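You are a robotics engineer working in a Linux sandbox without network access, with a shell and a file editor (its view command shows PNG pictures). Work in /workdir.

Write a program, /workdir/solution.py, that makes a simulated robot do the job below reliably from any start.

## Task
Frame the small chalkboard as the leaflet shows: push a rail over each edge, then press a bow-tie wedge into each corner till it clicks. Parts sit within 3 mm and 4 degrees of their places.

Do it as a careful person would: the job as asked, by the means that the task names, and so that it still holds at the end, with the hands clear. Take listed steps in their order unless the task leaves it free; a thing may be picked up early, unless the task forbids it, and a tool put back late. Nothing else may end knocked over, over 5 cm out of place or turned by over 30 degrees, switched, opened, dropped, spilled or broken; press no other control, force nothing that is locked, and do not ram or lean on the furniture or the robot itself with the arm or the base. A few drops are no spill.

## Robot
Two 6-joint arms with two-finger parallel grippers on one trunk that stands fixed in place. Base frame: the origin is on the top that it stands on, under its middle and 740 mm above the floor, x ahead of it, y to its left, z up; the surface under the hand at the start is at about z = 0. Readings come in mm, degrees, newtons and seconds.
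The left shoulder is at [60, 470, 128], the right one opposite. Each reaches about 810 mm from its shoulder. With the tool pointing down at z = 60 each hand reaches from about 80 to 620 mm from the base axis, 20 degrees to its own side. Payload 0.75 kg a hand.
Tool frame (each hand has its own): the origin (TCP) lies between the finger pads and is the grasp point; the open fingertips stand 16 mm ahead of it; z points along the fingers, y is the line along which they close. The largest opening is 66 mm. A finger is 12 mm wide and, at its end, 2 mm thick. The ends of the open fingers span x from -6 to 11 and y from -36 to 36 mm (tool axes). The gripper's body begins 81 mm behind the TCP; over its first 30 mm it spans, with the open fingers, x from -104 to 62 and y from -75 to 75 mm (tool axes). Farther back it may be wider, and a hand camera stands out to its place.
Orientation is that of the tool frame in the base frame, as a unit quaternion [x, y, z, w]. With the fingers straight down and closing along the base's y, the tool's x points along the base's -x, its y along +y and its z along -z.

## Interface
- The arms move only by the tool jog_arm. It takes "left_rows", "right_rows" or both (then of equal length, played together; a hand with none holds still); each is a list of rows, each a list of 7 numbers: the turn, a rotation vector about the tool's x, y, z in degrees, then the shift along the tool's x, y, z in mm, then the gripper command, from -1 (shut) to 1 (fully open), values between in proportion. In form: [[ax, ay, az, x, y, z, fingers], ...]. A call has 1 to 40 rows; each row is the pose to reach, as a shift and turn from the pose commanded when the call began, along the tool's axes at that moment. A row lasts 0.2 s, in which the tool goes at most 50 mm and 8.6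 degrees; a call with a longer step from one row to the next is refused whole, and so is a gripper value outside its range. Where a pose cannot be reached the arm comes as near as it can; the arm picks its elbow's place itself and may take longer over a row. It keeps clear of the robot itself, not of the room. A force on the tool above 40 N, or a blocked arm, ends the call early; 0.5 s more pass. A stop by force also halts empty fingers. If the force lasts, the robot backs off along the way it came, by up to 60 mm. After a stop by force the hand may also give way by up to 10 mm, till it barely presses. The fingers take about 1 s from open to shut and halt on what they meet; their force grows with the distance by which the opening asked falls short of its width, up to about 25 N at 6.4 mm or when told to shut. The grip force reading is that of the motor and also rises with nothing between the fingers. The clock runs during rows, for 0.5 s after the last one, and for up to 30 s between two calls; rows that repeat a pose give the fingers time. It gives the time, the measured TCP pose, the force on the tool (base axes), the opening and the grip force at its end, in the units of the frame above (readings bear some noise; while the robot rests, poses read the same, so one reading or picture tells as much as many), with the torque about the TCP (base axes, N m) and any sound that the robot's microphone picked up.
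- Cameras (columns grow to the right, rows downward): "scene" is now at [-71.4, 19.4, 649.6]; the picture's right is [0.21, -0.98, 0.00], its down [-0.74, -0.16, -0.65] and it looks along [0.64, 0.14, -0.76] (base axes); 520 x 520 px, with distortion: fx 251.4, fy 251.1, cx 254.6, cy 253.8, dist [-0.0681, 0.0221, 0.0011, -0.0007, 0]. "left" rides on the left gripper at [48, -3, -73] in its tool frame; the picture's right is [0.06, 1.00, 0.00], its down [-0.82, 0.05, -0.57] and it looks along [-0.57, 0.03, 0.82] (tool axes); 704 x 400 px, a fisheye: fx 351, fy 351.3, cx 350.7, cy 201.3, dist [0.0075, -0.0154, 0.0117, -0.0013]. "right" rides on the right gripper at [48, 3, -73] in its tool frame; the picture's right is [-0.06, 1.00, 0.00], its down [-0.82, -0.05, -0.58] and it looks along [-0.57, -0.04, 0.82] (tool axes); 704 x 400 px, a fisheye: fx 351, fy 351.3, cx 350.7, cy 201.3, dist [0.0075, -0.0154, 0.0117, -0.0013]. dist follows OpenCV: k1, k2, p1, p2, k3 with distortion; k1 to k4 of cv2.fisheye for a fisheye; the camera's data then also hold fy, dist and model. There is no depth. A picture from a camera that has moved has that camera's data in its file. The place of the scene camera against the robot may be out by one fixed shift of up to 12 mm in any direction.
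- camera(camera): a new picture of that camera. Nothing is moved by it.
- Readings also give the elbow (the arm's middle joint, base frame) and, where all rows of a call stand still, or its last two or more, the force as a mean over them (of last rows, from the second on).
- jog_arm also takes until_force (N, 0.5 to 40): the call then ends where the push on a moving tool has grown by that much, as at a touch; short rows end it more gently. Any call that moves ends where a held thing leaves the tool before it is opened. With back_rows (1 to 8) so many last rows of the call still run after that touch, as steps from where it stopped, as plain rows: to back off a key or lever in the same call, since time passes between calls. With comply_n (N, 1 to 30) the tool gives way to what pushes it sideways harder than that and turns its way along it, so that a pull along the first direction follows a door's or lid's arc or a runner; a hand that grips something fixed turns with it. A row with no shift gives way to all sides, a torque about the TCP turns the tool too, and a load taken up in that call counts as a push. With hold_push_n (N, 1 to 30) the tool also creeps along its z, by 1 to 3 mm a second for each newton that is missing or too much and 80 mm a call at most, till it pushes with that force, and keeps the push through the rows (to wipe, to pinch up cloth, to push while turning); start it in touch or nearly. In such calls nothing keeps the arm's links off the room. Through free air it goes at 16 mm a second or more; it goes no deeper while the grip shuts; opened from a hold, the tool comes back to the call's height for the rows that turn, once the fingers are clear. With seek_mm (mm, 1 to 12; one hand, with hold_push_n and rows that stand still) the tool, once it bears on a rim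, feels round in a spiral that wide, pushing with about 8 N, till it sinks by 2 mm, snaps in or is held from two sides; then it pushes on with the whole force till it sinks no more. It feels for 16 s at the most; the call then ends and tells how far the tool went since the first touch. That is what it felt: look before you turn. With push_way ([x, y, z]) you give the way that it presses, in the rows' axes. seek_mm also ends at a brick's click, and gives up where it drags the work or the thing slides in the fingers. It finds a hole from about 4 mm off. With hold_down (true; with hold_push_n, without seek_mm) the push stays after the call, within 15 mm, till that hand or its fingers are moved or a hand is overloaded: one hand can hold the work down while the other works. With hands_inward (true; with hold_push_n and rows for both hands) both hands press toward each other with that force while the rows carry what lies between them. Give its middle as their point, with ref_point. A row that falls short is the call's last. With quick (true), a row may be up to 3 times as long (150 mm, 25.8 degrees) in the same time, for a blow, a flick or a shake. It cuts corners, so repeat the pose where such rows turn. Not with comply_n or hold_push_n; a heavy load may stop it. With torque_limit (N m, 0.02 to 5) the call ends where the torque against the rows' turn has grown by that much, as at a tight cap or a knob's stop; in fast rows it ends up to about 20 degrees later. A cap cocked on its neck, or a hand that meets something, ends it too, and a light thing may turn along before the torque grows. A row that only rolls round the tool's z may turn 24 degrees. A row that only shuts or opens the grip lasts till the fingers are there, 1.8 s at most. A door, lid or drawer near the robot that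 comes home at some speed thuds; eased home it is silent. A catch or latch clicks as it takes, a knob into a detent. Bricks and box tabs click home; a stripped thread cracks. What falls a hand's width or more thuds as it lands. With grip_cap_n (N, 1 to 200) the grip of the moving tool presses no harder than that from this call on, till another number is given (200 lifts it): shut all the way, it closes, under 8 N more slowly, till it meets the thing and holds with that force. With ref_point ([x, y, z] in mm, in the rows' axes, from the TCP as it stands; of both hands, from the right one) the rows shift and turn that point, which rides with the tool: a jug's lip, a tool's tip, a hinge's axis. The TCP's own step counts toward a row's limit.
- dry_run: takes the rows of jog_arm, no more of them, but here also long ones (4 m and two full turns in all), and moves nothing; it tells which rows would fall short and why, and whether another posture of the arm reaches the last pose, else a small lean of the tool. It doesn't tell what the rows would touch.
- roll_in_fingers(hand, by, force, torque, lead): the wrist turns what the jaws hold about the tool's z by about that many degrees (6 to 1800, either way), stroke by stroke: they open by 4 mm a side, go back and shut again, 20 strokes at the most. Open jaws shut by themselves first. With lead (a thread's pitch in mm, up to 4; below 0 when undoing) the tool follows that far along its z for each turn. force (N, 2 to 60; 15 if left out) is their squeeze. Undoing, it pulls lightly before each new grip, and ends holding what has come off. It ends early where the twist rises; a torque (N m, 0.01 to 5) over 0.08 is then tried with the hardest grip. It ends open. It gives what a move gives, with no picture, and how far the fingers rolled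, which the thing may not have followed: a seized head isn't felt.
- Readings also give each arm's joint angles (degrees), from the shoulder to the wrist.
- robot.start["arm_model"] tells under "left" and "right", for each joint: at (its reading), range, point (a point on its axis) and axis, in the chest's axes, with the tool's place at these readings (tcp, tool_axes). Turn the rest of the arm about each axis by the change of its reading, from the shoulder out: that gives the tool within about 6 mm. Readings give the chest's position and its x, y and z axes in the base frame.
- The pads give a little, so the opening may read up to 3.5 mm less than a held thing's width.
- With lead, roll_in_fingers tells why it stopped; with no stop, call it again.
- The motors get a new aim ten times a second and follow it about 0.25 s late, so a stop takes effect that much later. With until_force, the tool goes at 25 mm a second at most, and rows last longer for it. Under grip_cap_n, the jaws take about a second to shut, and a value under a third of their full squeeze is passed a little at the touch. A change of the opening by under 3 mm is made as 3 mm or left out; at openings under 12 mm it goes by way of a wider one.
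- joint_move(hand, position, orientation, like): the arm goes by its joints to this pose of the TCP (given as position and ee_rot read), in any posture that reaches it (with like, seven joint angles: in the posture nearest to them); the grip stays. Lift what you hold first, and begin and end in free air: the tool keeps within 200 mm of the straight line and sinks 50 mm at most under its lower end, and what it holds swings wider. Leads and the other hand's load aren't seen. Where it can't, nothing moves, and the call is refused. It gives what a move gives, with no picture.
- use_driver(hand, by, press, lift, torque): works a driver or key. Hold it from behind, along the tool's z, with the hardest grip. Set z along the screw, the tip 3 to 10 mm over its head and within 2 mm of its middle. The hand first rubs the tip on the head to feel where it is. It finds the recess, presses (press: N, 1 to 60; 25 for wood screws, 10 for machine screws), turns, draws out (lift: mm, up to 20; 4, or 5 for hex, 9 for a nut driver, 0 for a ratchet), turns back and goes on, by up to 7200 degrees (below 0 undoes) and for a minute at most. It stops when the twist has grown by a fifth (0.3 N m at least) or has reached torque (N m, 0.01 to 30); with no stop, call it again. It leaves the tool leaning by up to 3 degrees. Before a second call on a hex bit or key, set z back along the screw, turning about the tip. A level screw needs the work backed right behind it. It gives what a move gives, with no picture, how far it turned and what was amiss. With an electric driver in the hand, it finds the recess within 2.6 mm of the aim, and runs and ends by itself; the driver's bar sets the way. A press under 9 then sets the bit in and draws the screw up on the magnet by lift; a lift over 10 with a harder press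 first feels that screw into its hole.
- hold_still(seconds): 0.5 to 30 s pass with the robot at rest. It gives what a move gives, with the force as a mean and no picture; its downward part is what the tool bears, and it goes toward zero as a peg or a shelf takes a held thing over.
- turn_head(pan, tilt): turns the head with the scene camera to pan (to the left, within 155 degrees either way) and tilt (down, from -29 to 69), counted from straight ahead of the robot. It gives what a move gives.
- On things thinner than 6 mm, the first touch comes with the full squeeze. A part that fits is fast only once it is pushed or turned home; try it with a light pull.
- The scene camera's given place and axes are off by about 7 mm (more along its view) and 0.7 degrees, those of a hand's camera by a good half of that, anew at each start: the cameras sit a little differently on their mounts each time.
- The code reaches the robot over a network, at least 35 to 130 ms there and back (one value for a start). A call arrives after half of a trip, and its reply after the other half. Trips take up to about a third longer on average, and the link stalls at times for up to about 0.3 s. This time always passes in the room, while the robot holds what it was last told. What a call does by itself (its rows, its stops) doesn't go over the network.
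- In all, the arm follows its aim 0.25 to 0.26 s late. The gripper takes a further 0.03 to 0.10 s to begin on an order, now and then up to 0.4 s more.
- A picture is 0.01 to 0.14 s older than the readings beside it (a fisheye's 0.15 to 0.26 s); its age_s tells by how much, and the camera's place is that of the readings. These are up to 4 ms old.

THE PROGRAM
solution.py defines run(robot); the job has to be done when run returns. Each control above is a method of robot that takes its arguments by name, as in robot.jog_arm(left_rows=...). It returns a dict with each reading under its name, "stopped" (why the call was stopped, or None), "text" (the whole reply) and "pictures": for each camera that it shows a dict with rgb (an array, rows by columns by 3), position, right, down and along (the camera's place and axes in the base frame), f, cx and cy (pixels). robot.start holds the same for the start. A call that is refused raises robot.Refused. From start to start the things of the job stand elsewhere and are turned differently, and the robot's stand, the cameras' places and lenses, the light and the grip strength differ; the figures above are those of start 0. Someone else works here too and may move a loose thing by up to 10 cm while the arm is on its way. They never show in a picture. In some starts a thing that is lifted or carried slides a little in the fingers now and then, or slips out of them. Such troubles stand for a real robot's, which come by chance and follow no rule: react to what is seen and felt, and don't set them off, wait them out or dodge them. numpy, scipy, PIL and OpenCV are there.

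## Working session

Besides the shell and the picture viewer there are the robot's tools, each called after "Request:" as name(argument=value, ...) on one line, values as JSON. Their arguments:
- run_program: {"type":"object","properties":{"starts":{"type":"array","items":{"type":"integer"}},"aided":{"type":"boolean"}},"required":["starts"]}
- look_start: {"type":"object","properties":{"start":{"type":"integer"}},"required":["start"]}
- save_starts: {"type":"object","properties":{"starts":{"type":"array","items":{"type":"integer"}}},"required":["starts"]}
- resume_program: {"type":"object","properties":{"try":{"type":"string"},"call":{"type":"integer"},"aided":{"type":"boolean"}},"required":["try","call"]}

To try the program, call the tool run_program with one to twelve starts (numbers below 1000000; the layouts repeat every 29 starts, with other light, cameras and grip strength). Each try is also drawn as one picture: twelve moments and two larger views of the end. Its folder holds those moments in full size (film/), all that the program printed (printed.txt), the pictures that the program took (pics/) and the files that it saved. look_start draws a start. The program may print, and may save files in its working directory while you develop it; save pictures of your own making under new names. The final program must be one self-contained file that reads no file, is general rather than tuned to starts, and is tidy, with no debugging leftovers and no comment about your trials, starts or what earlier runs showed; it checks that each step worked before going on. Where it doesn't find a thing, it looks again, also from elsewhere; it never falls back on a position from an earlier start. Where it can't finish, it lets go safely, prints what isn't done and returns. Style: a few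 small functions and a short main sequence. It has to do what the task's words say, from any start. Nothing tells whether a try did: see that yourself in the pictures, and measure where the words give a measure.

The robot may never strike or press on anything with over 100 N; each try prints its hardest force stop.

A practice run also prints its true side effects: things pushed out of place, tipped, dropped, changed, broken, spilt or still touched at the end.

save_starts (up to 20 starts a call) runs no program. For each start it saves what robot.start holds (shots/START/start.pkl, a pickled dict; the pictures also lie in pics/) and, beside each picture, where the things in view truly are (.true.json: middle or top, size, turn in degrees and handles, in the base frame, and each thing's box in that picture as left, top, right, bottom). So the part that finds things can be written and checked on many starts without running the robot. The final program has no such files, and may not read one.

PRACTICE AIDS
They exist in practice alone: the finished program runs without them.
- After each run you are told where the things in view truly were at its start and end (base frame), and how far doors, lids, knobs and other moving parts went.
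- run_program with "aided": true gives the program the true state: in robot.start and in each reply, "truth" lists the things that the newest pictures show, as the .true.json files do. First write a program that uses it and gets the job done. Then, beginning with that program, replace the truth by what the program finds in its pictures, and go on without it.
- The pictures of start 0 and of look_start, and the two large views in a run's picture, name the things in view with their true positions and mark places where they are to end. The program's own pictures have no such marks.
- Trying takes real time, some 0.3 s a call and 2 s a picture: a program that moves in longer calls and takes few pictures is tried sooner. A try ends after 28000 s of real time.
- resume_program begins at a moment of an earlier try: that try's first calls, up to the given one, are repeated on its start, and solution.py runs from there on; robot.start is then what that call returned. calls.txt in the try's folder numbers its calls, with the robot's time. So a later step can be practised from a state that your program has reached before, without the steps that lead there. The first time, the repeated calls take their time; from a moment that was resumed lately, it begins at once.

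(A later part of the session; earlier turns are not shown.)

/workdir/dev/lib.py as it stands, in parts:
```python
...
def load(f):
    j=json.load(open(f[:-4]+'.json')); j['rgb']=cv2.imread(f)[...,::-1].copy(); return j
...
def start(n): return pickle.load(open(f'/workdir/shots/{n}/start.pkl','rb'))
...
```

```bash
cd /workdir; cat src/g_handling.py src/f_finding.py
```

```text
# ---------------------------------------------------------------- handling a part

def hold_at(yaw, lean, height):
    """The tool's pose in a part's frame with the fingertips at a height."""
    M = tool_axes(yaw, lean)
    pad = UP * (height - 3 * M[2, 2] + 5 * abs(M[2, 0]))
    return pad - M @ (TIP - 3 * UP), M


def holds(yaws, height, dislike=0):
    """Holds at several leans, and how little each is liked."""
    return [(hold_at(yaw, lean, height), dislike + 0.2 * abs(lean))
            for yaw in yaws for lean in (0, 10, -10, 20, -20, 30, -30)]


HOLDS = {RAIL: holds((0, 180), 5), WEDGE: holds((90, 270), 4)}
PINCHES = holds((0, 180), 4, 3) + holds((45, 135, 225, 315), 4, 6)
WIDTH = {RAIL: 36, WEDGE: 28}
OPENING = {RAIL: 43, WEDGE: 38}


def tool_pose(pose, hold, z):
    """Where the tool is when it holds a part whose underside is at height z."""
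    return on_mat(pose, z) + rz(pose[2]) @ hold[0], rz(pose[2]) @ hold[1]


def hover(p, R):
    return p + 15 * UP - 35 * R[:, 2], R


class Load:
    """A part between the fingers."""

    def __init__(self, arm, part, axes, origin):
        self.arm, self.part, self.taken_at, self.origin = arm, part, arm.pose(), origin
        self.play, self.rocking = 0.8, 1.0
        p, R = arm.pose()
        self.R, self.t = R.T @ axes, R.T @ (origin - p)

    def hold(self):
        return -self.R.T @ self.t, self.R.T

    def pose(self):
        p, R = self.arm.pose()
        return np.append((p + R @ self.t)[:2], bearing((R @ self.R)[:, 0]))

    def points(self):
        return self.part.shape.points[::12] @ self.R.T + self.t

    def slid(self, x):
        return turn(x[3:]) @ self.R, TIP + turn(x[3:]) @ (self.t - TIP) + x[:3]

    def seen(self, x=np.zeros(6)):
        (R, t), (eye, M) = self.slid(x), self.arm.camera_in_hand()
        return self.part.shape, M.T @ R, M.T @ (t - eye)

    def measure(self, picture):
        """Finds how the part sits now: square between the fingers, where it can slide downward and rock."""
        middle, gripped = self.part.shape.middle, self.R[:, abs(self.R[1]).argmax()]
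        centre = (self.t + self.R @ middle) * [1, 0, 1]
        self.R = turn(np.degrees(np.cross(gripped, [0, np.sign(gripped[1]), 0]))) @ self.R
        self.t = centre - self.R @ middle
        down = -self.arm.pose()[1][2]
        leeway = block_diag(np.diag([self.play, 0.25, self.play])**2 + np.outer(down, down) / self.play,
                            np.diag([0.3, self.rocking, 0.3])**2)
        stayed, sank = (fit(picture, lambda x: [self.seen(x)], np.append(slide * down, np.zeros(3)), leeway, 16)
                        for slide in (0, 4))
        x, _, share, _ = sank if sank[2] > stayed[2] + 0.12 else stayed
        if share < 0.4:
            raise Trouble('a part slipped in the fingers')
        self.play, self.rocking = 0.2 if share > 0.7 else 0.8, 1.0
        self.R, self.t = self.slid(x)
        if (self.points() - TIP)[:, 2].min() > -3.5:
            raise Trouble('a part has slid to the fingertips')


def strain(arm, p, R, opening, near):
    """How awkward it is to bring the opened fingers down to a pose between the parts near it."""
    cost = arm.effort(p, R)
    if cost == np.inf:
        return cost
    fingers = p + np.array([(x, sign * (opening / 2 + y), z) for x in (-4, 12) for sign in (-1, 1)
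                            for y, z in ((2, 17), (5, 10), (10, 0))]) @ R.T
    return max(cost, arm.effort(*hover(p, R))) + sum(4 * max(0, 3 - other.distance(fingers).min()) for other in near)


def strain_at(arm, part, pose, hold, z):
    near = [other for other in arm.world.loose() if other is not part and other.distance(on_mat(pose)) < 50]
    return strain(arm, *tool_pose(pose, hold, z), OPENING[part.shape], near)


def picks(arms, part, choice):
    """(cost, arm, hold) of each way to pick a part up, best first. Holds like one that has failed cost more."""
    options = [(dislike + strain_at(arm, part, part.pose, hold, 0)
                + 15 * sum(norm(rotvec(hold[1] @ axes.T)) < 25 for axes in part.tried), arm, hold)
               for arm in arms for hold, dislike in choice]
    return sorted((option for option in options if option[0] < 150), key=lambda option: option[0])


def ways(starts, part, goals, z):
    """(cost, arm, hold, goal) of each way to take a part from one of those picks to a goal at height z."""
    return [(cost + strain_at(arm, part, goal, hold, z), arm, hold, goal)
            for cost, arm, hold in starts for goal in goals]


def free_spots(world, part):
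    """Poses on the mat, clear of the frame and of all else: first those before the left arm, or between the two."""
    places = grid_around((230, 20), 480, 32).reshape(-1, 2)
    wanted = (280, 380) if part.pose[1] > 330 else (210, 0)
    for place in sorted(places[places[:, 0] > 100], key=lambda place: norm(place - wanted)):
        for yaw in range(0, 360, 45 if part.shape is RAIL else 30):
            pose = np.append(place, yaw)
            points = part.points(pose)[::6] * [1, 1, 0] + 8 * UP
            if (not covered(points, BOARD, world.board.pose, 72).any() and world.room.clearance(points).min() > 30
                    and all(other.distance(points).min() > 25 for other in world.others(part))):
                yield pose


def detours(world, part, goals, z):
    """Ways to a free spot from which the left hand can take a part on to the goals."""
    left, choice, found = world.left, HOLDS[part.shape], []
    starts = picks([left, world.right], part, choice + PINCHES * (part.shape is WEDGE))[:24]
    later = [dislike + min([strain_at(left, part, goal, hold, z) for goal in goals] or [0]) for hold, dislike in choice]
    for spot in itertools.islice(free_spots(world, part), 150 * bool(starts)):
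        onward = min(cost + strain_at(left, part, spot, hold, 0) for cost, (hold, _) in zip(later, choice))
        if onward < min(later) + 8:
            found += [(cost + onward + 12, *way) for cost, *way in ways(starts, part, [spot], 0)]
        if found and min(way[0] for way in found) < starts[0][0] + min(later) + 14:
            break
    return found


def easiest(options, part, z, limit):
    """The arm, hold and goal of the cheapest way that keeps the robot clear of itself, or None."""
    refused = []
    for cost, arm, hold, goal in sorted(options, key=lambda way: way[0]):
        if cost < limit and (arm, id(hold)) not in refused:
            if not use(arm).can_reach(*tool_pose(part.pose, hold, 0)):
                refused.append((arm, id(hold)))
            elif arm.can_reach(*tool_pose(goal, hold, z)):
                return arm, hold, goal


def best_hold(arm, shape, pose, offset):
    """The least awkward hold, moved by an offset, on a part that stays where it is."""
    options = [((t + offset, M), dislike) for (t, M), dislike in HOLDS[shape]]
    for hold, _ in sorted(options, key=lambda o: strain(arm, *tool_pose(pose, o[0], 0), 0, []) + o[1]):
        if arm.effort(*tool_pose(pose, hold, 0)) < 150 and arm.can_reach(*tool_pose(pose, hold, 0)):
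            return hold
    raise Trouble('the frame is out of reach')


def go_over(arm, part, hold, wider=0):
    """Brings the open hand over a part; tells whether that lies as it was thought to."""
    use(arm).travel(*hover(*tool_pose(part.pose, hold, 0)))
    arm.open_to(OPENING[part.shape] + wider)
    return look(arm, part)


def clasp(arm, width, slack=3):
    arm.open_to(0)
    if abs(arm.width - width + 1) > slack:
        raise Trouble('the fingers missed a part')


def grasp(arm, p, R, width, slack=3):
    arm.reach(p + 20 * UP, R, within=1.8)
    for _ in range(3):
        arm.move((p, R), step=5, until_force=18)
        if arm.reply['stopped'] or arm.pose()[0][2] < p[2] + 1.5:
            break
    if norm(arm.pose()[0] - p) > 4:
        raise Trouble('the fingers met something beside a part')
    arm.ease()
    clasp(arm, width, slack)


def take(arm, part, axes, origin):
    """Lifts the part that the fingers have closed on. It counts as astray till it is seen to lie well again."""
    arm.load, arm.world.stray = Load(arm, part, axes, origin), part
    arm.world.parts = arm.world.others(part)
    lift(arm)


def lift(arm):
    p, R = arm.pose()
    arm.move((p + 15 * UP, R), hover(p, R), step=10)


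def carry(arm, goal, z):
    """Brings what the hand holds over a goal and sees how it sits in the fingers."""
    arm.travel(*hover(*tool_pose(goal, arm.load.hold(), z)))
    picture = arm.picture()
    arm.load.measure(picture)
    return picture


def release(arm, z=0.0):
    """Opens the fingers and takes the hand up."""
    part = arm.load.part
    part.put(arm.load.pose(), 1.5)
    arm.open_to(arm.width + 6)
    part.z, arm.load = z, None
    arm.world.allow_shift(0.7)
    lift(arm)


def set_down(arm, p, R):
    arm.reach(p + 27 * UP, R, within=2)
    arm.move((p - UP, R), step=5, until_force=18)
    if arm.pose()[0][2] > p[2] + 8:
        raise Trouble('something is in the way of a part')
    release(arm)


def fetch(world, part, goals, z, arms):
    """Picks a part up for one of the goals, first moving it to a free spot if need be.

    Gives the arm and the goal. Without goals the part is only moved out of the way."""
    for _ in range(8):
        direct = ways(picks(arms, part, HOLDS[part.shape]), part, goals, z)
        way = easiest(direct, part, z, 14) or easiest(direct + detours(world, part, goals, z), part, z, 150)
        if not way:
            raise Trouble('a part is out of reach')
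        arm, hold, goal = way
        # A wedge may turn between fingers that do not take it by its ends.
        pinched = any(hold is pinch for pinch, _ in PINCHES)
        if not go_over(arm, part, hold, 6 * pinched):
            continue
        part.tried.append(hold[1])
        grasp(arm, *tool_pose(part.pose, hold, 0), *((23, 13) if pinched else (WIDTH[part.shape], 3)))
        part.tried = []
        take(arm, part, rz(part.pose[2]), on_mat(part.pose))
        if not pinched:
            arm.load.measure(arm.picture())
        if any(goal is final for final in goals):
            return arm, goal
        if pinched:
            arm.travel(*hover(*tool_pose(goal, hold, 0)))
        else:
            carry(arm, goal, 0)
        set_down(arm, *tool_pose(goal, arm.load.hold(), 0))
        look(arm, part)
        if not goals:
            return None
    raise Trouble('a part could not be picked up')


# ---------------------------------------------------------------- finding the parts

def tool_axes(yaw, lean):
    """Fingers down and leaning away from the camera's side, which faces the direction yaw."""
    return rz(yaw) @ ry(-lean) @ DOWN


def view(arm, target, yaw, lean, distance):
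    """A picture of a point from some distance, or None if the arm cannot get there."""
    R = tool_axes(yaw, lean)
    p = target - R @ (distance * ry(-22) @ UP + arm.mount[0])
    if arm.effort(p, R) < 10 and arm.can_reach(p, R):
        arm.travel(p, R)
        return arm.picture()


def facing(arm, point):
    return bearing(point - arm.base)


def calibrate(arm):
    """Finds the arm's errors from its fingertips and from several views of the board."""
    world, good = arm.world, 0
    arm.open_to(66)
    if not arm.find_fingers([world.robot.start['pictures'][arm.name], arm.picture().data]):
        raise Trouble(f'the {arm.name} camera does not show the fingers')
    if arm is world.left:
        views = [(0, 0, 270), (-50, 0, 230), (-110, 0, 230), (-160, 0, 240), (-60, 15, 230), (50, -10, 230)]
    else:
        ahead = facing(arm, world.board.pose)
        views = [(ahead, 30, 380), (ahead - 28, 25, 330), (ahead + 28, 25, 330), (ahead, 10, 300)]
    for yaw, lean, distance in views:
        picture = view(arm, on_mat(world.board.pose, 10), yaw, lean, distance)
        if picture:
            _, pose = next(search(picture, BOARD, world.board.pose, 80, cell=3))
            good += arm.measure(picture, 24, offset=(pose - world.board.pose)[:2])
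    if good < 2:
        raise Trouble(f'the {arm.name} camera does not find the board')
    arm.calibrated = True


def use(arm):
    """Gets an arm ready for work, with the other one out of its way."""
    (arm.world.right if arm is arm.world.left else arm.world.left).park()
    if not arm.calibrated:
        calibrate(arm)
    return arm


def find_board(world):
    world.right.park()
    world.left.park()
    for pan, tilt in HEAD_VIEWS:
        picture = world.head.picture(pan, tilt)
        score, pose = next(search(picture, BOARD, np.array([330, 150]), 400, cell=3))
        if score > 0.55:
            world.board = Part(world, BOARD, [*pose[:2], wrap(pose[2], 90)])
            world.head.measure(picture, 4)
            world.room = Room(picture, [world.board])
            use(world.left)
            return
    raise Trouble('the board was not found')


def pictures_of_mat(world):
    """Pictures from the head and then, for as long as more are asked for, from the hands."""
    for pan, tilt in HEAD_VIEWS:
        yield world.head.picture(pan, tilt)
    for arm, x, y in [(world.left, 350, 100), (world.left, 450, 400), (world.left, 250, 350), (world.left, 320, 600),
                      (world.left, 170, 100), (world.right, 250, -180), (world.right, 470, -170)]:
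        target = np.array([x, y, 0.0])
        yield view(use(arm), target, facing(arm, target), 0, 300)


def follow_board(world, picture):
    """Notices if the board has been moved; its rails then count as loose."""
    before = world.board.pose
    score, pose = next(search(picture, BOARD, before, 130, cell=3))
    pose[2] = before[2] + wrap(pose[2] - before[2], 90)
    if score > 0.55 and misfit(world.board, pose) > 12 + 3 * len(world.rails):
        world.board.put(pose, 6)
        world.rails = {}
        world.head.measure(picture, 4)
        raise Trouble('the board has been moved')


def survey(world):
    """Finds all the loose parts anew."""
    world.right.park()
    world.left.park()
    pictures = filter(None, pictures_of_mat(world))
    overview = next(pictures)
    follow_board(world, overview)
    earlier = world.loose()
    world.parts = [part for part in world.parts if part not in earlier]
    for picture in itertools.chain([overview], pictures):
        for shape, least in (RAIL, 0.55), (WEDGE, 0.15):
            missing = 4 - sum(part.shape is shape for part in world.parts)
            matches = search(picture, shape, np.array([330, 170]), 520, world.parts, cell=3)
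            for _, pose in itertools.islice(itertools.takewhile(lambda m: m[0] > least, matches), missing):
                same = [part for part in earlier if part.shape is shape and norm((part.pose - pose)[:2]) < 8]
                if same:
                    world.parts.append(same[0])
                else:
                    Part(world, shape, pose)
        if picture is overview:
            world.room = Room(picture, world.parts)
        if len(world.parts) == 9:
            return
    raise Trouble('not all parts were found')


def look(arm, part):
    """Measures a part from close by; tells whether it lies as it was thought to."""
    world, picture, before = arm.world, arm.picture(), part.pose
    if not arm.measure(picture, 10, part):
        spin = 12 if part.shape is RAIL else 90
        score, pose = next(search(picture, part.shape, before, 24, world.others(part),
                                  (before[2] - spin, before[2] + spin + 1), 1.5))
        for along in (0, -10, 10):
            part.put(shifted(pose, along, 0), 3)
            if score > 0 and arm.measure(picture, 10, part):
                break
        else:
            part.put(before, 3)
            world.rails = {edge: rail for edge, rail in world.rails.items() if rail is not part}
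            if part.missed:
                world.stray = part
            part.missed = True
            raise Trouble('a part is not where it was')
    part.missed = False
    if part is world.stray:
        world.stray = None
    return norm((part.pose - before)[:2]) < 8 and abs(wrap(part.pose[2] - before[2])) < 12
```

```bash
cd /workdir; cat src/a_geometry.py src/d_world.py; cat dev/hooks.py dev/go.py dev/go1.py; cat build.sh
```

```text
"""Frames the chalkboard: four rails over its edges, then a wedge into each corner.

The head camera finds the parts. Each hand camera calibrates its arm on the board and
measures every part again before and after it is touched. The left hand assembles; the
right hand only brings over what the left cannot reach. Units: mm, degrees, newtons.
"""
import contextlib
import copy
import itertools

import cv2
import numpy as np
from scipy.linalg import block_diag
from scipy.ndimage import distance_transform_edt, gaussian_filter1d, map_coordinates, maximum_filter
from scipy.spatial import ConvexHull
from scipy.spatial.transform import Rotation


class Trouble(Exception):
    """A step did not work."""


# ---------------------------------------------------------------- geometry

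def turn(vector):
    return cv2.Rodrigues(np.radians(np.asarray(vector, float)))[0]


def rotvec(R):
    return Rotation.from_matrix(R).as_rotvec(degrees=True)


def rx(a):
    return turn([a, 0, 0])


def ry(a):
    return turn([0, a, 0])


def rz(a):
    return turn([0, 0, a])


def wrap(a, period=360):
    return (a + period / 2) % period - period / 2


def bearing(v):
    return np.degrees(np.arctan2(v[1], v[0]))


def norm(v):
    return np.linalg.norm(v, axis=-1)


def on_mat(pose, z=0.0):
    """The point at height z over a pose (x, y, yaw)."""
    return np.array([pose[0], pose[1], z])


def shifted(pose, x, y, yaw=0.0):
    """The pose that lies at (x, y, yaw) as seen from the given one."""
    return pose + rz(pose[2]) @ [x, y, yaw]


def relative(pose, to):
    x, y, yaw = rz(-to[2]) @ (pose - to)
    return np.array([x, y, wrap(yaw)])


UP = np.array([0.0, 0.0, 1.0])
DOWN = np.diag([-1.0, 1.0, -1.0])
SHOULDER = np.array([60.0, 470.0, 128.0])
UPPER_ARM = np.array([59.55, 0.0, 300.04])
FOREARM, HAND = 300.0, 199.75
FLANGE = ry(-90) @ DOWN


def forward(side, q):
    """Tool position and axes at the joint angles q; side is 1 (left) or -1."""
    base = rz(-side * q[0])
    fore = base @ ry(q[1] + q[2] - 90)
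    R = fore @ rx(-side * q[3]) @ ry(q[4]) @ rx(-side * q[5]) @ FLANGE
    wrist = SHOULDER * [1, side, 1] + base @ ry(q[1]) @ UPPER_ARM + FOREARM * fore[:, 0]
    return wrist + HAND * R[:, 2], R


def inverse(side, p, R):
    """Joint angles for a tool pose; beyond its reach the arm is stretched out."""
    d = p - HAND * R[:, 2] - SHOULDER * [1, side, 1]
    upper = norm(UPPER_ARM)
    span = min(norm(d), upper + FOREARM - 1e-6)
    crank = np.arctan2(UPPER_ARM[0], UPPER_ARM[2])
    lift = np.arccos((upper**2 + span**2 - FOREARM**2) / (2 * upper * span))
    bend = np.arccos((upper**2 + FOREARM**2 - span**2) / (2 * upper * FOREARM))
    q2, q3 = np.degrees([np.arctan2(norm(d[:2]), d[2]) - lift - crank, np.pi - bend + crank])
    M = (rz(bearing(d)) @ ry(q2 + q3 - 90)).T @ R @ FLANGE.T
    return np.array([-side * bearing(d), q2, q3, -side * bearing([-M[2, 0], M[1, 0]]),
                     np.degrees(np.arccos(M[0, 0])), -side * bearing([M[0, 2], M[0, 1]])])


# ---------------------------------------------------------------- what is known

class World:
    """One joint estimate of the robot's errors and of the parts' poses, and what else stands about."""

    def __init__(self, robot):
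        self.robot, self.x, self.cov = robot, np.zeros(0), np.zeros((0, 0))
        self.board, self.parts, self.rails, self.wedges = None, [], {}, {}
        self.room, self.stray, self.clicks = None, None, 0
        self.left, self.right, self.head = Arm(self, 'left'), Arm(self, 'right'), Head(self)

    def add(self, sigmas):
        self.x = np.append(self.x, np.zeros(len(sigmas)))
        self.cov = block_diag(self.cov, np.diag(np.square(sigmas)))
        return slice(len(self.x) - len(sigmas), len(self.x))

    def frame(self):
        return [self.board, *self.rails.values()]

    def loose(self, shape=None):
        placed = self.frame() + list(self.wedges.values())
        return [part for part in self.parts if part not in placed and shape in (None, part.shape)]

    def others(self, part):
        return [other for other in self.parts if other is not part]

    def allow_shift(self, sigma):
        for part in self.frame():
            part.put(part.pose, sigma)

    def home(self, edge, out=0.0):
        """The pose of the rail of an edge, or that many mm short of it."""
        return shifted(shifted(self.board.pose, 0, 0, edge), 0, -92 - out)

    def centre_board(self):
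        """Once its edges are hidden in the rails, the board is where they are."""
        offs = [relative(shifted(rail.pose, 0, 92, -edge), self.board.pose) for edge, rail in self.rails.items()]
        if (np.ptp(offs, axis=0) < [7, 7, 3]).all():
            self.board.put(shifted(self.board.pose, *np.median(offs, 0)), 0.5)

    def meeting(self, corner):
        """The two rails of a corner, which is named after the edge that it follows."""
        return self.rails[corner], self.rails[(corner + 90) % 360]

    def pockets(self, corner):
        """The wedge's pose in a corner by each of its two rails."""
        return [shifted(rail.pose, 90 * end, 2, 45 * end) for rail, end in zip(self.meeting(corner), (1, -1))]

    def socket(self, corner):
        one, other = self.pockets(corner)
        return shifted(one, *relative(other, one) / 2)


class Part:
    """A thing that lies flat at height z, with its pose (x, y, yaw) kept in the world's estimate."""

    def __init__(self, world, shape, pose):
        self.world, self.shape, self.slot = world, shape, world.add(np.zeros(3))
        self.z, self.missed, self.tried = 0.0, False, []
        self.put(pose, 6)

    @property
    def pose(self):
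        return self.world.x[self.slot].copy()

    def put(self, pose, sigma):
        """The part may have moved: it is now about at pose."""
        world = self.world
        world.x[self.slot] = pose
        world.cov[self.slot, self.slot] += np.diag([1, 1, 9 if self.shape is WEDGE else 0.5]) * sigma**2
        if self not in world.parts:
            world.parts.append(self)

    def points(self, pose=None):
        pose = self.pose if pose is None else pose
        return self.shape.points @ rz(pose[2]).T + on_mat(pose, self.z)

    def distance(self, points):
        return self.shape.distance((points - on_mat(self.pose, self.z)) @ rz(self.pose[2]))


def misfit(part, goal):
    """About how far the ends of a rail, or the board's corners, are from where they belong."""
    return norm(relative(part.pose, goal) * [1, 1, 1.6])


class Room:
    """The free space round all that is neither mat nor part, from one picture of the head camera."""
    CELL, LEVEL = 5.0, 10.0

    def __init__(self, picture, parts):
        self.grid = grid_around((340, 130), 700, self.CELL)
        levels = np.arange(0, 300, self.LEVEL)
        standing = np.ones(self.grid.shape[:2], bool)
        for part in parts:
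            standing &= ~covered(self.grid, part.shape, part.pose, 12)
        height = np.zeros(standing.shape)
        for z in levels:
            standing &= picture.from_above('mat', self.grid, z) < 0.2
            height += self.LEVEL * standing
        # Low things may be open at their edge, so they count as high as what is right behind it.
        low = (height > 25) & (height <= 200)
        height = np.where(low, maximum_filter(height * low, 13), height * (height > 200))
        # The tall things are leaflets, which lean back from their foot.
        behind_foot = np.zeros(height.shape)
        for k in range(1, height.shape[1]):
            behind_foot[:, k] = (behind_foot[:, k - 1] + self.CELL) * (height[:, k] > 0)
        beyond_mat = (height[:, abs(self.grid[0, :, 0] - 420) < 220] > 200).mean(1) > 0.9
        height = np.where(height > 200, np.minimum(height, 2 * behind_foot), height)
        # What stands on the next table keeps back from its edge.
        height[beyond_mat] = np.minimum(height, 0.8 * self.CELL * distance_transform_edt(height))[beyond_mat]
        self.free = self.CELL * np.array([distance_transform_edt(height <= z) - distance_transform_edt(height > z)
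                                          for z in levels - self.LEVEL * (levels > 0)], np.float32)

    def clearance(self, points):
        """Level distance from each point to the nearest obstacle of its height."""
        cells = (points - on_mat(self.grid[0, 0])) / [self.CELL, self.CELL, self.LEVEL]
        return map_coordinates(self.free, np.moveaxis(cells, -1, 0)[[2, 1, 0]], order=1, mode='nearest')


class Eye:
    """A camera whose errors are part of the world's estimate."""
    load = None

    def in_hand(self):
        return [self.load.seen()] if self.load else []

    def measure(self, picture, reach, part=None, offset=(0, 0)):
        """Fits the frame, and a part if one is given, to a picture; tells whether they are really there.

        The offset tells about how far from their places they seem to lie."""
        world, n = self.world, len(self.world.x)
        parts = list(dict.fromkeys([part or world.board] + world.frame()))
        everything = list(dict.fromkeys(parts + world.parts))
        in_hand = self.in_hand()

        def placed(x):
            p, R = self.camera(x)
            p, R = p + x[n:n + 3], turn(x[n + 3:]) @ R
            return [(part.shape, R.T @ rz(x[part.slot][2]), R.T @ (on_mat(x[part.slot], part.z) - p))
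                    for part in everything] + in_hand

        jitter = np.diag(np.square([0.3] * 3 + [0.1] * 3))
        x, cov, share, least = fit(picture, placed, np.append(world.x, np.zeros(6)), block_diag(world.cov, jitter),
                                   reach, len(parts), -np.pad(offset, (n, 4)))
        good = least > 0.45 if part else share > 0.5
        if good:
            world.x, world.cov = x[:n].copy(), cov[:n, :n]
        return good

    def measure_socket(self, picture, corner):
        """Measures the frame, and then each half of one socket by its rim alone."""
        rails = self.world.meeting(corner)

        def placed(x):
            p, R = self.camera()
            return [(pocket, R.T @ rz(rail.pose[2]), R.T @ (on_mat(rail.pose[:2] + shift) - p))
                    for pocket, rail, shift in zip(POCKETS, rails, x.reshape(2, 2))] + self.in_hand()

        for sigma, reach in (1.2, 10), (5, 36):
            self.world.allow_shift(sigma)
            self.measure(picture, reach)
            x, _, share, _ = fit(picture, placed, np.zeros(4), np.eye(4), 6, 2)
            if share > 0.65:
                for rail, shift in zip(rails, x.reshape(2, 2)):
                    rail.put(rail.pose + [*shift, 0], 0.3)
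                return True
        return False


class Head(Eye):
    def __init__(self, world):
        self.world, self.slot = world, world.add([9.0] * 3 + [0.7] * 3)
        self.pan = world.robot.start['head pan, tilt'][0]

    def picture(self, pan=0, tilt=55):
        self.world.robot.turn_head(pan=self.pan + pan, tilt=tilt)
        picture = Picture(self.world.robot.camera(camera='scene')['pictures']['scene'])
        self.stated = picture.p, picture.R
        picture.p, picture.R = self.camera()
        return picture

    def camera(self, x=None):
        errors = (self.world.x if x is None else x)[self.slot]
        return self.stated[0] + errors[:3], self.stated[1] @ turn(errors[3:])



import pickle, time, sys
np.set_printoptions(precision=2,suppress=True,linewidth=200)
LOG=[];MOV=[];TAG=[''];DEPTH=[0];OUT=open('trace.txt','w');WORLD=[None];NCALL=[0]
def note(*a):
    print(f'{NCALL[0]:3d}','  '*DEPTH[0],*a,file=OUT,flush=True)
_fit=fit
def fit(*a):
    global LAST
    LAST=_fit(*a); return LAST
_picture=Arm.picture
def picture(self,data=None):
    P=_picture(self,data); d=dict(P.data); d['png']=cv2.imencode('.jpg',d.pop('rgb')[...,::-1],[1,97])[1]
    W=self.world; nm={BOARD:'B',RAIL:'R',WEDGE:'W'}
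    LOG.append(dict(arm=self.name,data=d,reply={k:v for k,v in self.reply.items() if k not in('pictures','truth','arm_model')},x=W.x.copy(),cov=np.float32(W.cov),cam=(P.p,P.R),tag=TAG[0],call=NCALL[0],
        parts=[(nm[p.shape],p.slot,p.z) for p in W.parts],load=self.load and (nm[self.load.part.shape],self.load.R,self.load.t),after=[])); return P
Arm.picture=picture
def fmt(v):
    if isinstance(v,Part): return {BOARD:'B',RAIL:'R',WEDGE:'W'}[v.shape]+str(v.pose)
    if isinstance(v,Arm): return v.name
    if callable(v): return ''
    if isinstance(v,(World,Picture,Head,Load)): return ''
    if isinstance(v,tuple) and len(v)==2 and np.shape(v[1])==(3,3):
        M=v[1]@DOWN; return f'{v[0]}y{bearing(M[:,0]):.0f}l{np.degrees(np.arcsin(M[2,0])):.0f}s{np.degrees(np.arcsin(M[2,1])):.0f}'
    if np.shape(v) == (3,3) if isinstance(v,np.ndarray) else False:
        M=v@DOWN; return f'y{bearing(M[:,0]):.0f}l{np.degrees(np.arcsin(M[2,0])):.0f}s{np.degrees(np.arcsin(M[2,1])):.0f}'
    if isinstance(v,(list,tuple)): return '('+' '.join(map(fmt,v[:4]))+')' if len(v)<9 else f'<{len(v)}>'
    if isinstance(v,float): return f'{v:.2f}'
    return str(v)
def traced(name):
    f=globals().get(name)
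    if f is None: return
    def g(*a,**k):
        note(name,*map(fmt,a)); DEPTH[0]+=1; old=TAG[0]; TAG[0]=name; t=time.process_time()
        try: r=f(*a,**k)
        except Exception as e:
            note('!!',name,repr(e)); raise
        finally: DEPTH[0]-=1; TAG[0]=old
        if name=='locate': note(' ->',r and (r[0].round(2).tolist(),r[1]),'%.1fs'%(time.process_time()-t))
        if name in('easiest','look','detours','sink'): note(' ->',fmt(r),'%.1fs'%(time.process_time()-t))
        if name=='survey': note(' ->',*map(fmt,a[0].parts),'%.1fs'%(time.process_time()-t))
        return r
    g.__name__=name; globals()[name]=g
for n in 'calibrate survey look detours easiest grasp carry release set_down fetch steer fit_rail lay_rail fit_wedge insert sink press let_go recover locate lay_flat close_corner draw_out'.split(): traced(n)
_fb=follow_board
def follow_board(world,picture):
    s,p=next(search(picture,BOARD,world.board.pose,130,cell=3)); d=p-world.board.pose; note('board %.2f'%s,d[:2],'%.1f'%wrap(d[2],90)); _fb(world,picture)
_measure=Eye.measure
def measure(self,picture,reach,part=None,**k):
    r=_measure(self,picture,reach,part,**k); W=self.world; parts=[part or W.board]+W.frame()
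    if TAG[0] not in('insert','close_corner') or not r: note('measure',r,np.array(LAST[2:]),fmt(parts[0]),'jit %.2f %.2f'%(norm(LAST[0][-6:-3]),norm(LAST[0][-3:])),*([W.x[self.slot][:8]] if TAG[0]=='calibrate' else []),
       *([relative(W.rails[e].pose,W.home(e)) for e in W.rails] if TAG[0] in('steer','close_corners','insert') or part in W.rails.values() else []))
    if LOG and isinstance(self,Arm):
        LOG[-1]['x1']=LAST[0].copy(); LOG[-1]['parts1']=[({BOARD:'B',RAIL:'R',WEDGE:'W'}[p.shape],p.slot,p.z) for p in dict.fromkeys(parts+W.parts)]
    return r
_ms=Eye.measure_socket
def ms(self,picture,corner):
    r=_ms(self,picture,corner); W=self.world; note('   gaps',*[relative(*W.pockets(c)) for c in EDGES],'share %.2f'%LAST[2]); LOG[-1]['x1']=np.append(W.x,np.zeros(6)); return r
Eye.measure_socket=ms
_move=Arm.move
def move(self,*goals,**k):
    q0=self.q; c0=inverse(self.side,*self.command); _move(self,*goals,**k); r=not self.reply['stopped']; p,R=self.pose()
    MOV.append(dict(arm=self.name,q0=q0,c0=c0,goals=[self.joints(*g) for g in goals],q=self.q,cmd=inverse(self.side,*self.command),tag=TAG[0],load=bool(self.load),call=NCALL[0],ok=r,F=self.force))
    if TAG[0] in('grasp','steer','set_down','insert','sink','press','fit_wedge') or not r: note('. move',r,'z %.1f'%goals[-1][0][2],'miss',p-goals[-1][0],rotvec(R@goals[-1][1].T),'F',self.force)
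    return r
Arm.move=move
SND=[]; _send=Arm.send
def send(self,aims,**k):
    q0,a0=self.q,self.aim
    try: return _send(self,aims,**k)
    finally: SND.append(dict(arm=self.name,call=NCALL[0],q0=q0,a0=a0,aims=np.float32(aims[-6:]),q=self.q,F=self.force,by=sys._getframe(1).f_code.co_name,tag=TAG[0],load=bool(self.load),stopped=bool(self.reply['stopped']),J=self.reply[self.name+'_joint angles']))
Arm.send=send
_lu=Arm.line_up; _bow=Arm.bow; AIMED=[None]
def lateral(self):
    point,target=AIMED[0]; pl=lambda q:(lambda p,R:p+R@point)(*self.pose_at(q)); a=pl(self.q); d=pl(self.q+.1*np.eye(6)[1])-a
    return '[%.1f %.1f %.1f]'%(*(a+d*(target[2]-a[2])/d[2]-target)[:2],a[2])
def lu(self,point,target,within):
    AIMED[0]=point,target; n=NCALL[0]; _lu(self,point,target,within)
    if NCALL[0]>n or within<.4: note('. lined up',NCALL[0]-n,lateral(self))
def bow(self,*a):
    out=BOWED; out.clear()
    try:
        for _ in _bow(self,*a): out.append('%s F%.0f'%(lateral(self),self.force[2])); yield
    finally: note('. bow',*out[-12:],'n',len(out))
_stir=Arm.stir; BOWED=[]
def stir_(self): _stir(self); BOWED.append('s%s F%.0f'%(lateral(self),self.force[2]))
_ot=Arm.open_to
def ot(self,w):
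    _ot(self,w)
    if TAG[0]=='close_corner' and w<12: note('. open',w,self.width,self.reply['left_finger_force'],self.place(TIP))
_nudge=Arm.nudge
def nudge(self,point,shift):
    a=self.place(point); R=self.pose()[1]; _nudge(self,point,shift); note('. nudge',shift,'got',self.place(point)-a,'%.2f'%rotvec(self.pose()[1]@R.T)[2],'lead',(self.aim-self.q)[3:],'F',self.force)
Arm.nudge=nudge; Arm.line_up=lu; Arm.bow=bow; Arm.stir=stir_; Arm.open_to=ot
Eye.measure=measure
_lm=Load.measure
def lm(self,picture):
    try: return _lm(self,picture)
    finally:
        note('load',np.array(LAST[2:]),LAST[0],'w',self.arm.width); LOG[-1]['load1']=(LOG[-1]['load'][0],self.R,self.t)
Load.measure=lm
def extra(r): return [l for l in r['text'].split('\n') if l and not l.startswith(('left_','right_','chest','head','time_s','left joints','right joints','stops so'))]
class Spy:
    def __init__(s,r): s._r=r; s.start=r.start; s.Refused=r.Refused
    def __getattr__(s,n):
        def g(*a,**k):
            NCALL[0]+=1; r=getattr(s._r,n)(*a,**k)
            if n in('jog_arm','hold_still','joint_move'):
                e=[l[:60] for l in extra(r) if not l.startswith(('stopped','mean','the force'))]
                if e or r['stopped']: note('  #',(r['stopped'] or '')[:330],e)
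            return r
        return g
def truth(robot,names=('rail','board','wedge')):
    r=robot.camera(camera='scene')
    note('truth',[(t['name'][-4:],*map(int,t['centre']),int(t['yaw']),t['tilt']) for t in r.get('truth',[]) if t['name'].endswith(names)])
def snapshot(world,name):
    W=world; keep=W.robot; objs=[W,W.left,W.right]
    for o in objs: o.robot=None
    for A in objs[1:]: A.reply={k:v for k,v in A.reply.items() if k not in('pictures','truth','arm_model')}
    def enc(o):
        if isinstance(o,Shape): return ('shape',{BOARD:'BOARD',RAIL:'RAIL',WEDGE:'WEDGE'}[o])
        if isinstance(o,type) and o.__name__ in('World','Arm','Head','Part','Room','Load'): return ('shape',o.__name__)
    class P(pickle.Pickler):
        def persistent_id(s,o): return enc(o)
    import io,zlib
    free=W.room.free; W.room.free=np.int8(np.clip(free,-100,100).round()); grid=W.room.grid; W.room.grid=grid[:1,:1]
    b=io.BytesIO(); P(b,2).dump((W,NCALL[0])); open(name+'.snap','wb').write(zlib.compress(b.getvalue())); W.room.free=free; W.room.grid=grid
    for o in objs: o.robot=keep
    note('SNAP',name)
def unsnap(robot):
    import io,zlib,base64
    class U(pickle.Unpickler):
        def persistent_load(s,k): return globals()[k[1]]
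    W,NCALL[0]=U(io.BytesIO(zlib.decompress(base64.b64decode(SNAP)))).load(); W.room.free=np.float32(W.room.free)
    for o in (W,W.left,W.right): o.robot=robot
    if not W.right.calibrated: robot.start['pictures']=robot._r.camera(camera='right')['pictures']
    for k,v in dict(stray=None,clicks=0).items(): W.__dict__.setdefault(k,v)
    for A in (W.left,W.right): A.__dict__.setdefault('holding',False); A.base=on_mat(SHOULDER*[1,A.side,1])
    for p in W.parts: p.__dict__.setdefault('missed',False); p.__dict__.setdefault('tried',[])
    if W.step[0]=='g': W.step=('fit_wedge' if len(W.rails)==4 else 'fit_rail',W.step[1])
    return W
_attempt=attempt
def attempt(world,step,*a):
    if step is not find_board: world.step=(step.__name__,*a); snapshot(world,str(NCALL[0]))
    return _attempt(world,step,*a)
def go_on(robot):
    world=unsnap(robot); steps=[(f,e) for f in('fit_rail','fit_wedge') for e in EDGES]
    for f,e in steps[steps.index(world.step):]: attempt(world,globals()[f],e)
    world.left.park(); print('The chalkboard is framed.')
_run=globals().get('run')
def run(robot):
    try: (globals().get('main') or _run)(Spy(robot))
    finally: pickle.dump(LOG,open('log.pkl','wb')); pickle.dump(MOV,open('mov.pkl','wb')); pickle.dump(SND,open('snd.pkl','wb')); print('cpu',time.process_time(),'calls',NCALL[0],'pics',len(LOG))
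main=go_on
def main(robot):
    world=unsnap(robot); attempt(world,globals()[world.step[0]],world.step[1])
#!/bin/bash
cd /workdir; cat src/[a-y]_*.py "$@" > solution.py; python -m py_compile solution.py && wc -l solution.py
python dev/lint.py
```

```bash
cd /workdir; ls runs | tail -12; head -30 runs/055_start44/trace.txt; head -12 runs/055_start44/calls.txt; python - <<'E'
import pickle
S=pickle.load(open('runs/055_start44/snd.pkl','rb'))
import numpy as np
np.set_printoptions(precision=1,suppress=True,linewidth=200)
for s in S[:4]: print(s['arm'],s['call'],s['q0'],s['aims'][-1],s['q'],s['J'],s['stopped'])
E
```

```text
053_start21
054_start16
055_start17
055_start18
055_start19
055_start20
055_start22
055_start23
055_start24
055_start25
055_start27
055_start44
  1    # stopped in row 28 (right hand): the arm was blocked; the commanded pose is now the measured one []
  1  . move False z 260.0 miss [ 98.9 337.8  -4.8] [ 0.92 -0.11  0.23] F [-2.8 -4.1 -3.1]
  4  measure True [0.96 0.95] B[309.61 171.16  -0.05] jit 0.00 0.00
  5    #  ['right hand out of reach, approached as far as the arm can: r']
  5  calibrate left
 10    measure True [1. 1.] B[309.71 170.41   0.17] jit 0.01 0.01 [ 1.18 -0.34  0.15  1.58 -2.1  -1.6  -0.04  0.26]
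 13    measure True [1.02 1.02] B[311.31 171.04  -0.18] jit 0.05 0.02 [ 0.69 -0.53  0.36  1.66 -2.18 -2.44 -0.5   0.02]
 16    measure True [1.01 1.  ] B[312.21 170.81  -0.33] jit 0.04 0.03 [ 0.33 -0.54  0.41  1.95 -2.32 -3.1  -0.77  0.08]
 19    measure True [0.96 0.87] B[312.89 170.26  -0.38] jit 0.07 0.03 [ 0.2  -0.24  0.03  2.03 -2.13 -3.3  -0.97  0.24]
 22    measure True [1.01 1.  ] B[313.22 170.65  -0.46] jit 0.10 0.04 [ 0.12 -0.32  0.15  2.   -2.21 -3.45 -1.06  0.11]
 25    measure True [1.01 1.  ] B[313.29 170.56  -0.44] jit 0.06 0.03 [ 0.12 -0.28  0.12  2.   -2.21 -3.45 -1.09  0.14]
 25  SNAP 25
 25  fit_rail  270
 25    lay_rail  270
 25      survey 
 26          #  ['right hand out of reach, approached as far as the arm can: r']
 29        board 0.67 [-3.  0.] 0.4
 29       -> B[313.29 170.56  -0.44] R[138. 137.  78.] R[186. -79. 333.] R[279. 350. 168.] R[297. 431.   0.] W[375.  17.  24.] W[ 462. -124.  108.] W[204. 509. 132.] W[372. 554. 156.] 3.2s
 29      fetch  R[138. 137.  78.] ([207.3  171.37 269.56]) 0 (left right)
 29        easiest <17> R[138. 137.  78.] 0 14
 30            #  ['right hand out of reach, approached as far as the arm can: r']
 32         -> (left [ 4.   0.  22.9]y0l0s0 [207.3  171.37 269.56]) 0.0s
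 33          #  ['right hand out of reach, approached as far as the arm can: r']
 35        look left R[138. 137.  78.]
 36          measure True [0.97 0.97] R[135.49 132.22  78.72] jit 0.31 0.09
 36         -> True 0.1s
 36        grasp left [136.27 136.15  22.9 ] y79l0s0 36 3
 37          . move True z 42.9 miss [ 0.94  2.07 -1.41] [ 0.47 -0.17  0.34] F [-0.9  2.3 -1.3]
 38          . move True z 42.9 miss [ 1.12 -0.82 -0.03] [-0.03 -0.29  0.11] F [-0.3  0.  -0.3]
 39          . move True z 22.9 miss [-1.3   0.33 -1.34] [-0.06  0.03 -0.19] F [ 0.  -0.1  2.5]
1 6.7 s jog_arm
2 9.9 s jog_arm
3 11.1 s turn_head
4 11.2 s camera
5 12.7 s jog_arm
6 14.1 s jog_arm
7 14.2 s camera
8 14.3 s dry_run
9 19.1 s jog_arm
10 19.2 s camera
11 19.5 s dry_run
12 23.7 s jog_arm
right 1 [ 64.5  49.7  13.8   0.1 117.2  64.5] [ 26.6 -29.3 111.6  -0.   97.9  26.5] [ 56.7  41.4  20.4   0.5 117.3  56.7] [56.7, 50.4, 0.0, 2.2, 0.6, 126.5, 56.8] True
left 2 [ 24.1 -16.1  87.    0.  109.5  24.1] [ -3.  -30.2 106.4   0.  104.   -3. ] [ -3.3 -30.3 106.6   0.3 104.   -3.2] [-3.3, -30.3, 0.0, 106.7, 0.3, 104.0, -3.2] False
right 5 [ 56.7  41.4  20.4   0.5 117.3  56.7] [ 26.6 -29.3 111.6   0.   97.9  26.5] [ 56.7  41.1  21.1   0.5 116.9  56.7] [56.7, 50.4, 0.0, 2.2, 0.6, 126.5, 56.8] False
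left 6 [ -3.3 -30.3 106.6   0.3 104.   -3.2] [ -3.1 -30.2 106.5   0.  104.   -3.1] [ -3.3 -30.4 106.7   0.3 103.9  -3.2] [-3.3, -30.3, 0.0, 106.6, 0.3, 104.0, -3.2] False
```

```bash
cd /workdir; ls shots | tr '\n' ' '; python - <<'E'
import pickle,glob,numpy as np
np.set_printoptions(precision=1,suppress=True,linewidth=200)
for f in sorted(glob.glob('shots/*/start.pkl'),key=lambda f:int(f.split('/')[1])):
    s=pickle.load(open(f,'rb'))
    print(f.split('/')[1],np.array(s['right_position']),np.array(s['right_joint angles']),'|',np.array(s['left_position']),np.array(s['left_joint angles'])[[1,3]])
print([ (j['range']) for j in s['arm_model']['right']['joints']] if 'joints' in s['arm_model']['right'] else s['arm_model']['right'])
E
```

```text
0 1 10 11 12 13 14 15 16 17 18 19 2 20 21 22 23 24 25 26 27 28 3 4 5 6 7 8 9 0 [289.9  10.2 208.6] [ 64.4  49.5   0.   14.7   0.  117.1  64.3] | [305.7 356.7 298.7] [-15.2  92.6]
1 [349.2 -59.5 211.3] [ 54.8  32.6   0.   45.5   0.  102.8  54.7] | [395.6 291.1 243.8] [ 4.7 81.3]
2 [ 395.8 -470.6  204.7] [-0.1 -3.9  0.  99.   0.  85.4  0.1] | [331.2 326.2 313.4] [-7.6 82.2]
3 [ 396.1 -469.7  205. ] [ 0.1 -3.9  0.  99.   0.  85.4  0.2] | [297.2 407.2 267.9] [-20.8 103.6]
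4 [289.2 -19.  211.7] [ 63.   33.9   0.   43.    0.1 103.9  63. ] | [312.9 278.2 281.3] [-6.8 87.7]
5 [ 395.8 -469.3  204.5] [ 0.1 -3.9  0.  99.1  0.1 85.4 -0.2] | [352.6 487.7 305.7] [-10.6  86.8]
6 [ 396.  -469.4  204.9] [ 0.1 -3.9  0.  99.   0.1 85.4  0.1] | [359.8 325.1 253.9] [-4.6 90.4]
7 [290.1   3.5 211. ] [ 64.1  43.1   0.   26.5   0.1 111.3  64. ] | [304.7 287.5 317.4] [-7.7 81.4]
8 [ 334.6 -116.1  212.6] [52.2 18.4  0.  68.1  0.  94.2 52. ] | [302.9 183.5 269.4] [ 4.2 76.9]
9 [ 500.9 -470.7  202.6] [-0.1 16.8  0.  72.4 -0.1 91.7  0.1] | [355.2 451.8 257.7] [-11.5  97. ]
10 [290.   -1.6 211.5] [ 63.9  40.4   0.   31.4   0.  109.   63.8] | [328.3 320.8 250.9] [-9.5 96.3]
11 [289.4 -14.2 212.2] [ 63.3  35.3   0.   40.5   0.1 104.9  63.1] | [321.8 268.  282.3] [-4.3 84.6]
12 [ 396.1 -470.2  205.1] [ 0.1 -3.9  0.  99.  -0.1 85.4  0.2] | [339.5 327.3 249.9] [-8.2 95.1]
13 [350.5 -49.8 211.2] [ 55.3  35.7   0.   40.1   0.1 105.2  55.2] | [353.2 224.2 214.6] [ 4.8 86.7]
14 [289.5 -16.8 211.7] [ 63.2  34.7   0.   41.7   0.  104.5  63.1] | [278.4 220.2 318.1] [-2.4 75.4]
15 [ 396.  -470.1  204.9] [ 0.  -3.9  0.  99.  -0.1 85.5 -0.1] | [290.8 301.3 332.3] [-10.5  81.4]
16 [287.6 -38.4 261.2] [ 62.2  32.9   0.   34.8   0.  113.   62.1] | [294.9 297.8 304.4] [-11.   87.5]
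17 [352.7 -35.5 211. ] [ 56.   41.4   0.   29.7   0.  109.8  55.9] | [305.6 286.5 295.7] [-8.4 86.6]
18 [290.   -6.3 211.6] [ 63.6  38.3   0.   35.4   0.  107.2  63.5] | [319.7 341.8 331.5] [-9.8 80.9]
19 [ 395.9 -469.5  204.3] [ 0.1 -3.9  0.  99.1  0.  85.4  0.1] | [374.3 349.8 293.5] [-2.6 80.6]
20 [290.3   8.1 211.2] [ 64.3  45.8   0.   21.4   0.1 113.5  64.1] | [293.8 372.7 283.8] [-18.9  98.8]
21 [289.  -10.1 211.2] [ 63.5  36.8   0.   38.    0.1 106.1  63.3] | [294.1 298.1 308.5] [-10.9  86.6]
22 [ 396.2 -469.7  204.4] [ 0.1 -3.8  0.  99.   0.  85.4 -0.2] | [365.5 462.4 294.1] [-8.6 87.1]
23 [351.2 -45.1 212.1] [ 55.6  37.4   0.   36.9   0.  106.6  55.5] | [356.6 291.3 256.9] [-1.8 86.7]
24 [289.6  10.8 211. ] [ 64.5  49.6   0.   13.9   0.1 117.3  64.3] | [272.8 226.9 313.4] [-4.4 78.7]
25 [ 395.9 -469.4  204.9] [ 0.1 -3.9  0.  99.   0.1 85.4 -0.2] | [369.1 452.  262.7] [-8.9 93.4]
26 [290.2  -6.  211.2] [ 63.6  38.4   0.   35.1   0.1 107.3  63.6] | [370.9 466.9 295.8] [-7.6 85.6]
27 [287.8 -34.4 211.5] [ 62.4  29.4   0.   50.9   0.1 100.7  62.2] | [330.7 256.6 280.5] [-1.5 81.7]
28 [347.1 -70.3 233.2] [ 54.3  30.9   0.   43.9   0.  105.9  54.1] | [342.7 306.4 260.1] [-5.8 90.6]
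{'at': [54.28, 30.95, 0.0, 43.91, 0.02, 105.94, 54.1], 'range': [[-175.0, 175.0], [-104.0, 70.0], [0.0, 0.0], [2.0, 178.0], [-175.0, 175.0], [-105.0, 126.0], [-175.0, 175.0]], 'point': [[60.0, -470.0, -48.0], [60.0, -470.0, 0.0], [60.0, -470.0, 0.0], [179.9, -303.3, 226.7], [292.6, -146.5, 279.0], [348.9, -68.2, 305.1], [348.0, -69.3, 200.3]], 'axis': [[0.0, 0.0, 1.0], [-0.8119, 0.5838, 0.0], [0.0, 0.0, 0.0], [-0.8119, 0.5838, 0.0], [0.5635, 0.7837, 0.2612], [-0.812, 0.5837, 0.0004], [-0.0084, -0.0111, -0.9999]], 'slides': [False, False, False, False, False, False, False], 'tcp': [347.3, -70.4, 105.3], 'tool_axes': [[-1.0, -0.0025, 0.0077], [-0.0026, 0.9999, -0.011], [-0.0076, -0.0111, -0.9999]]}
```

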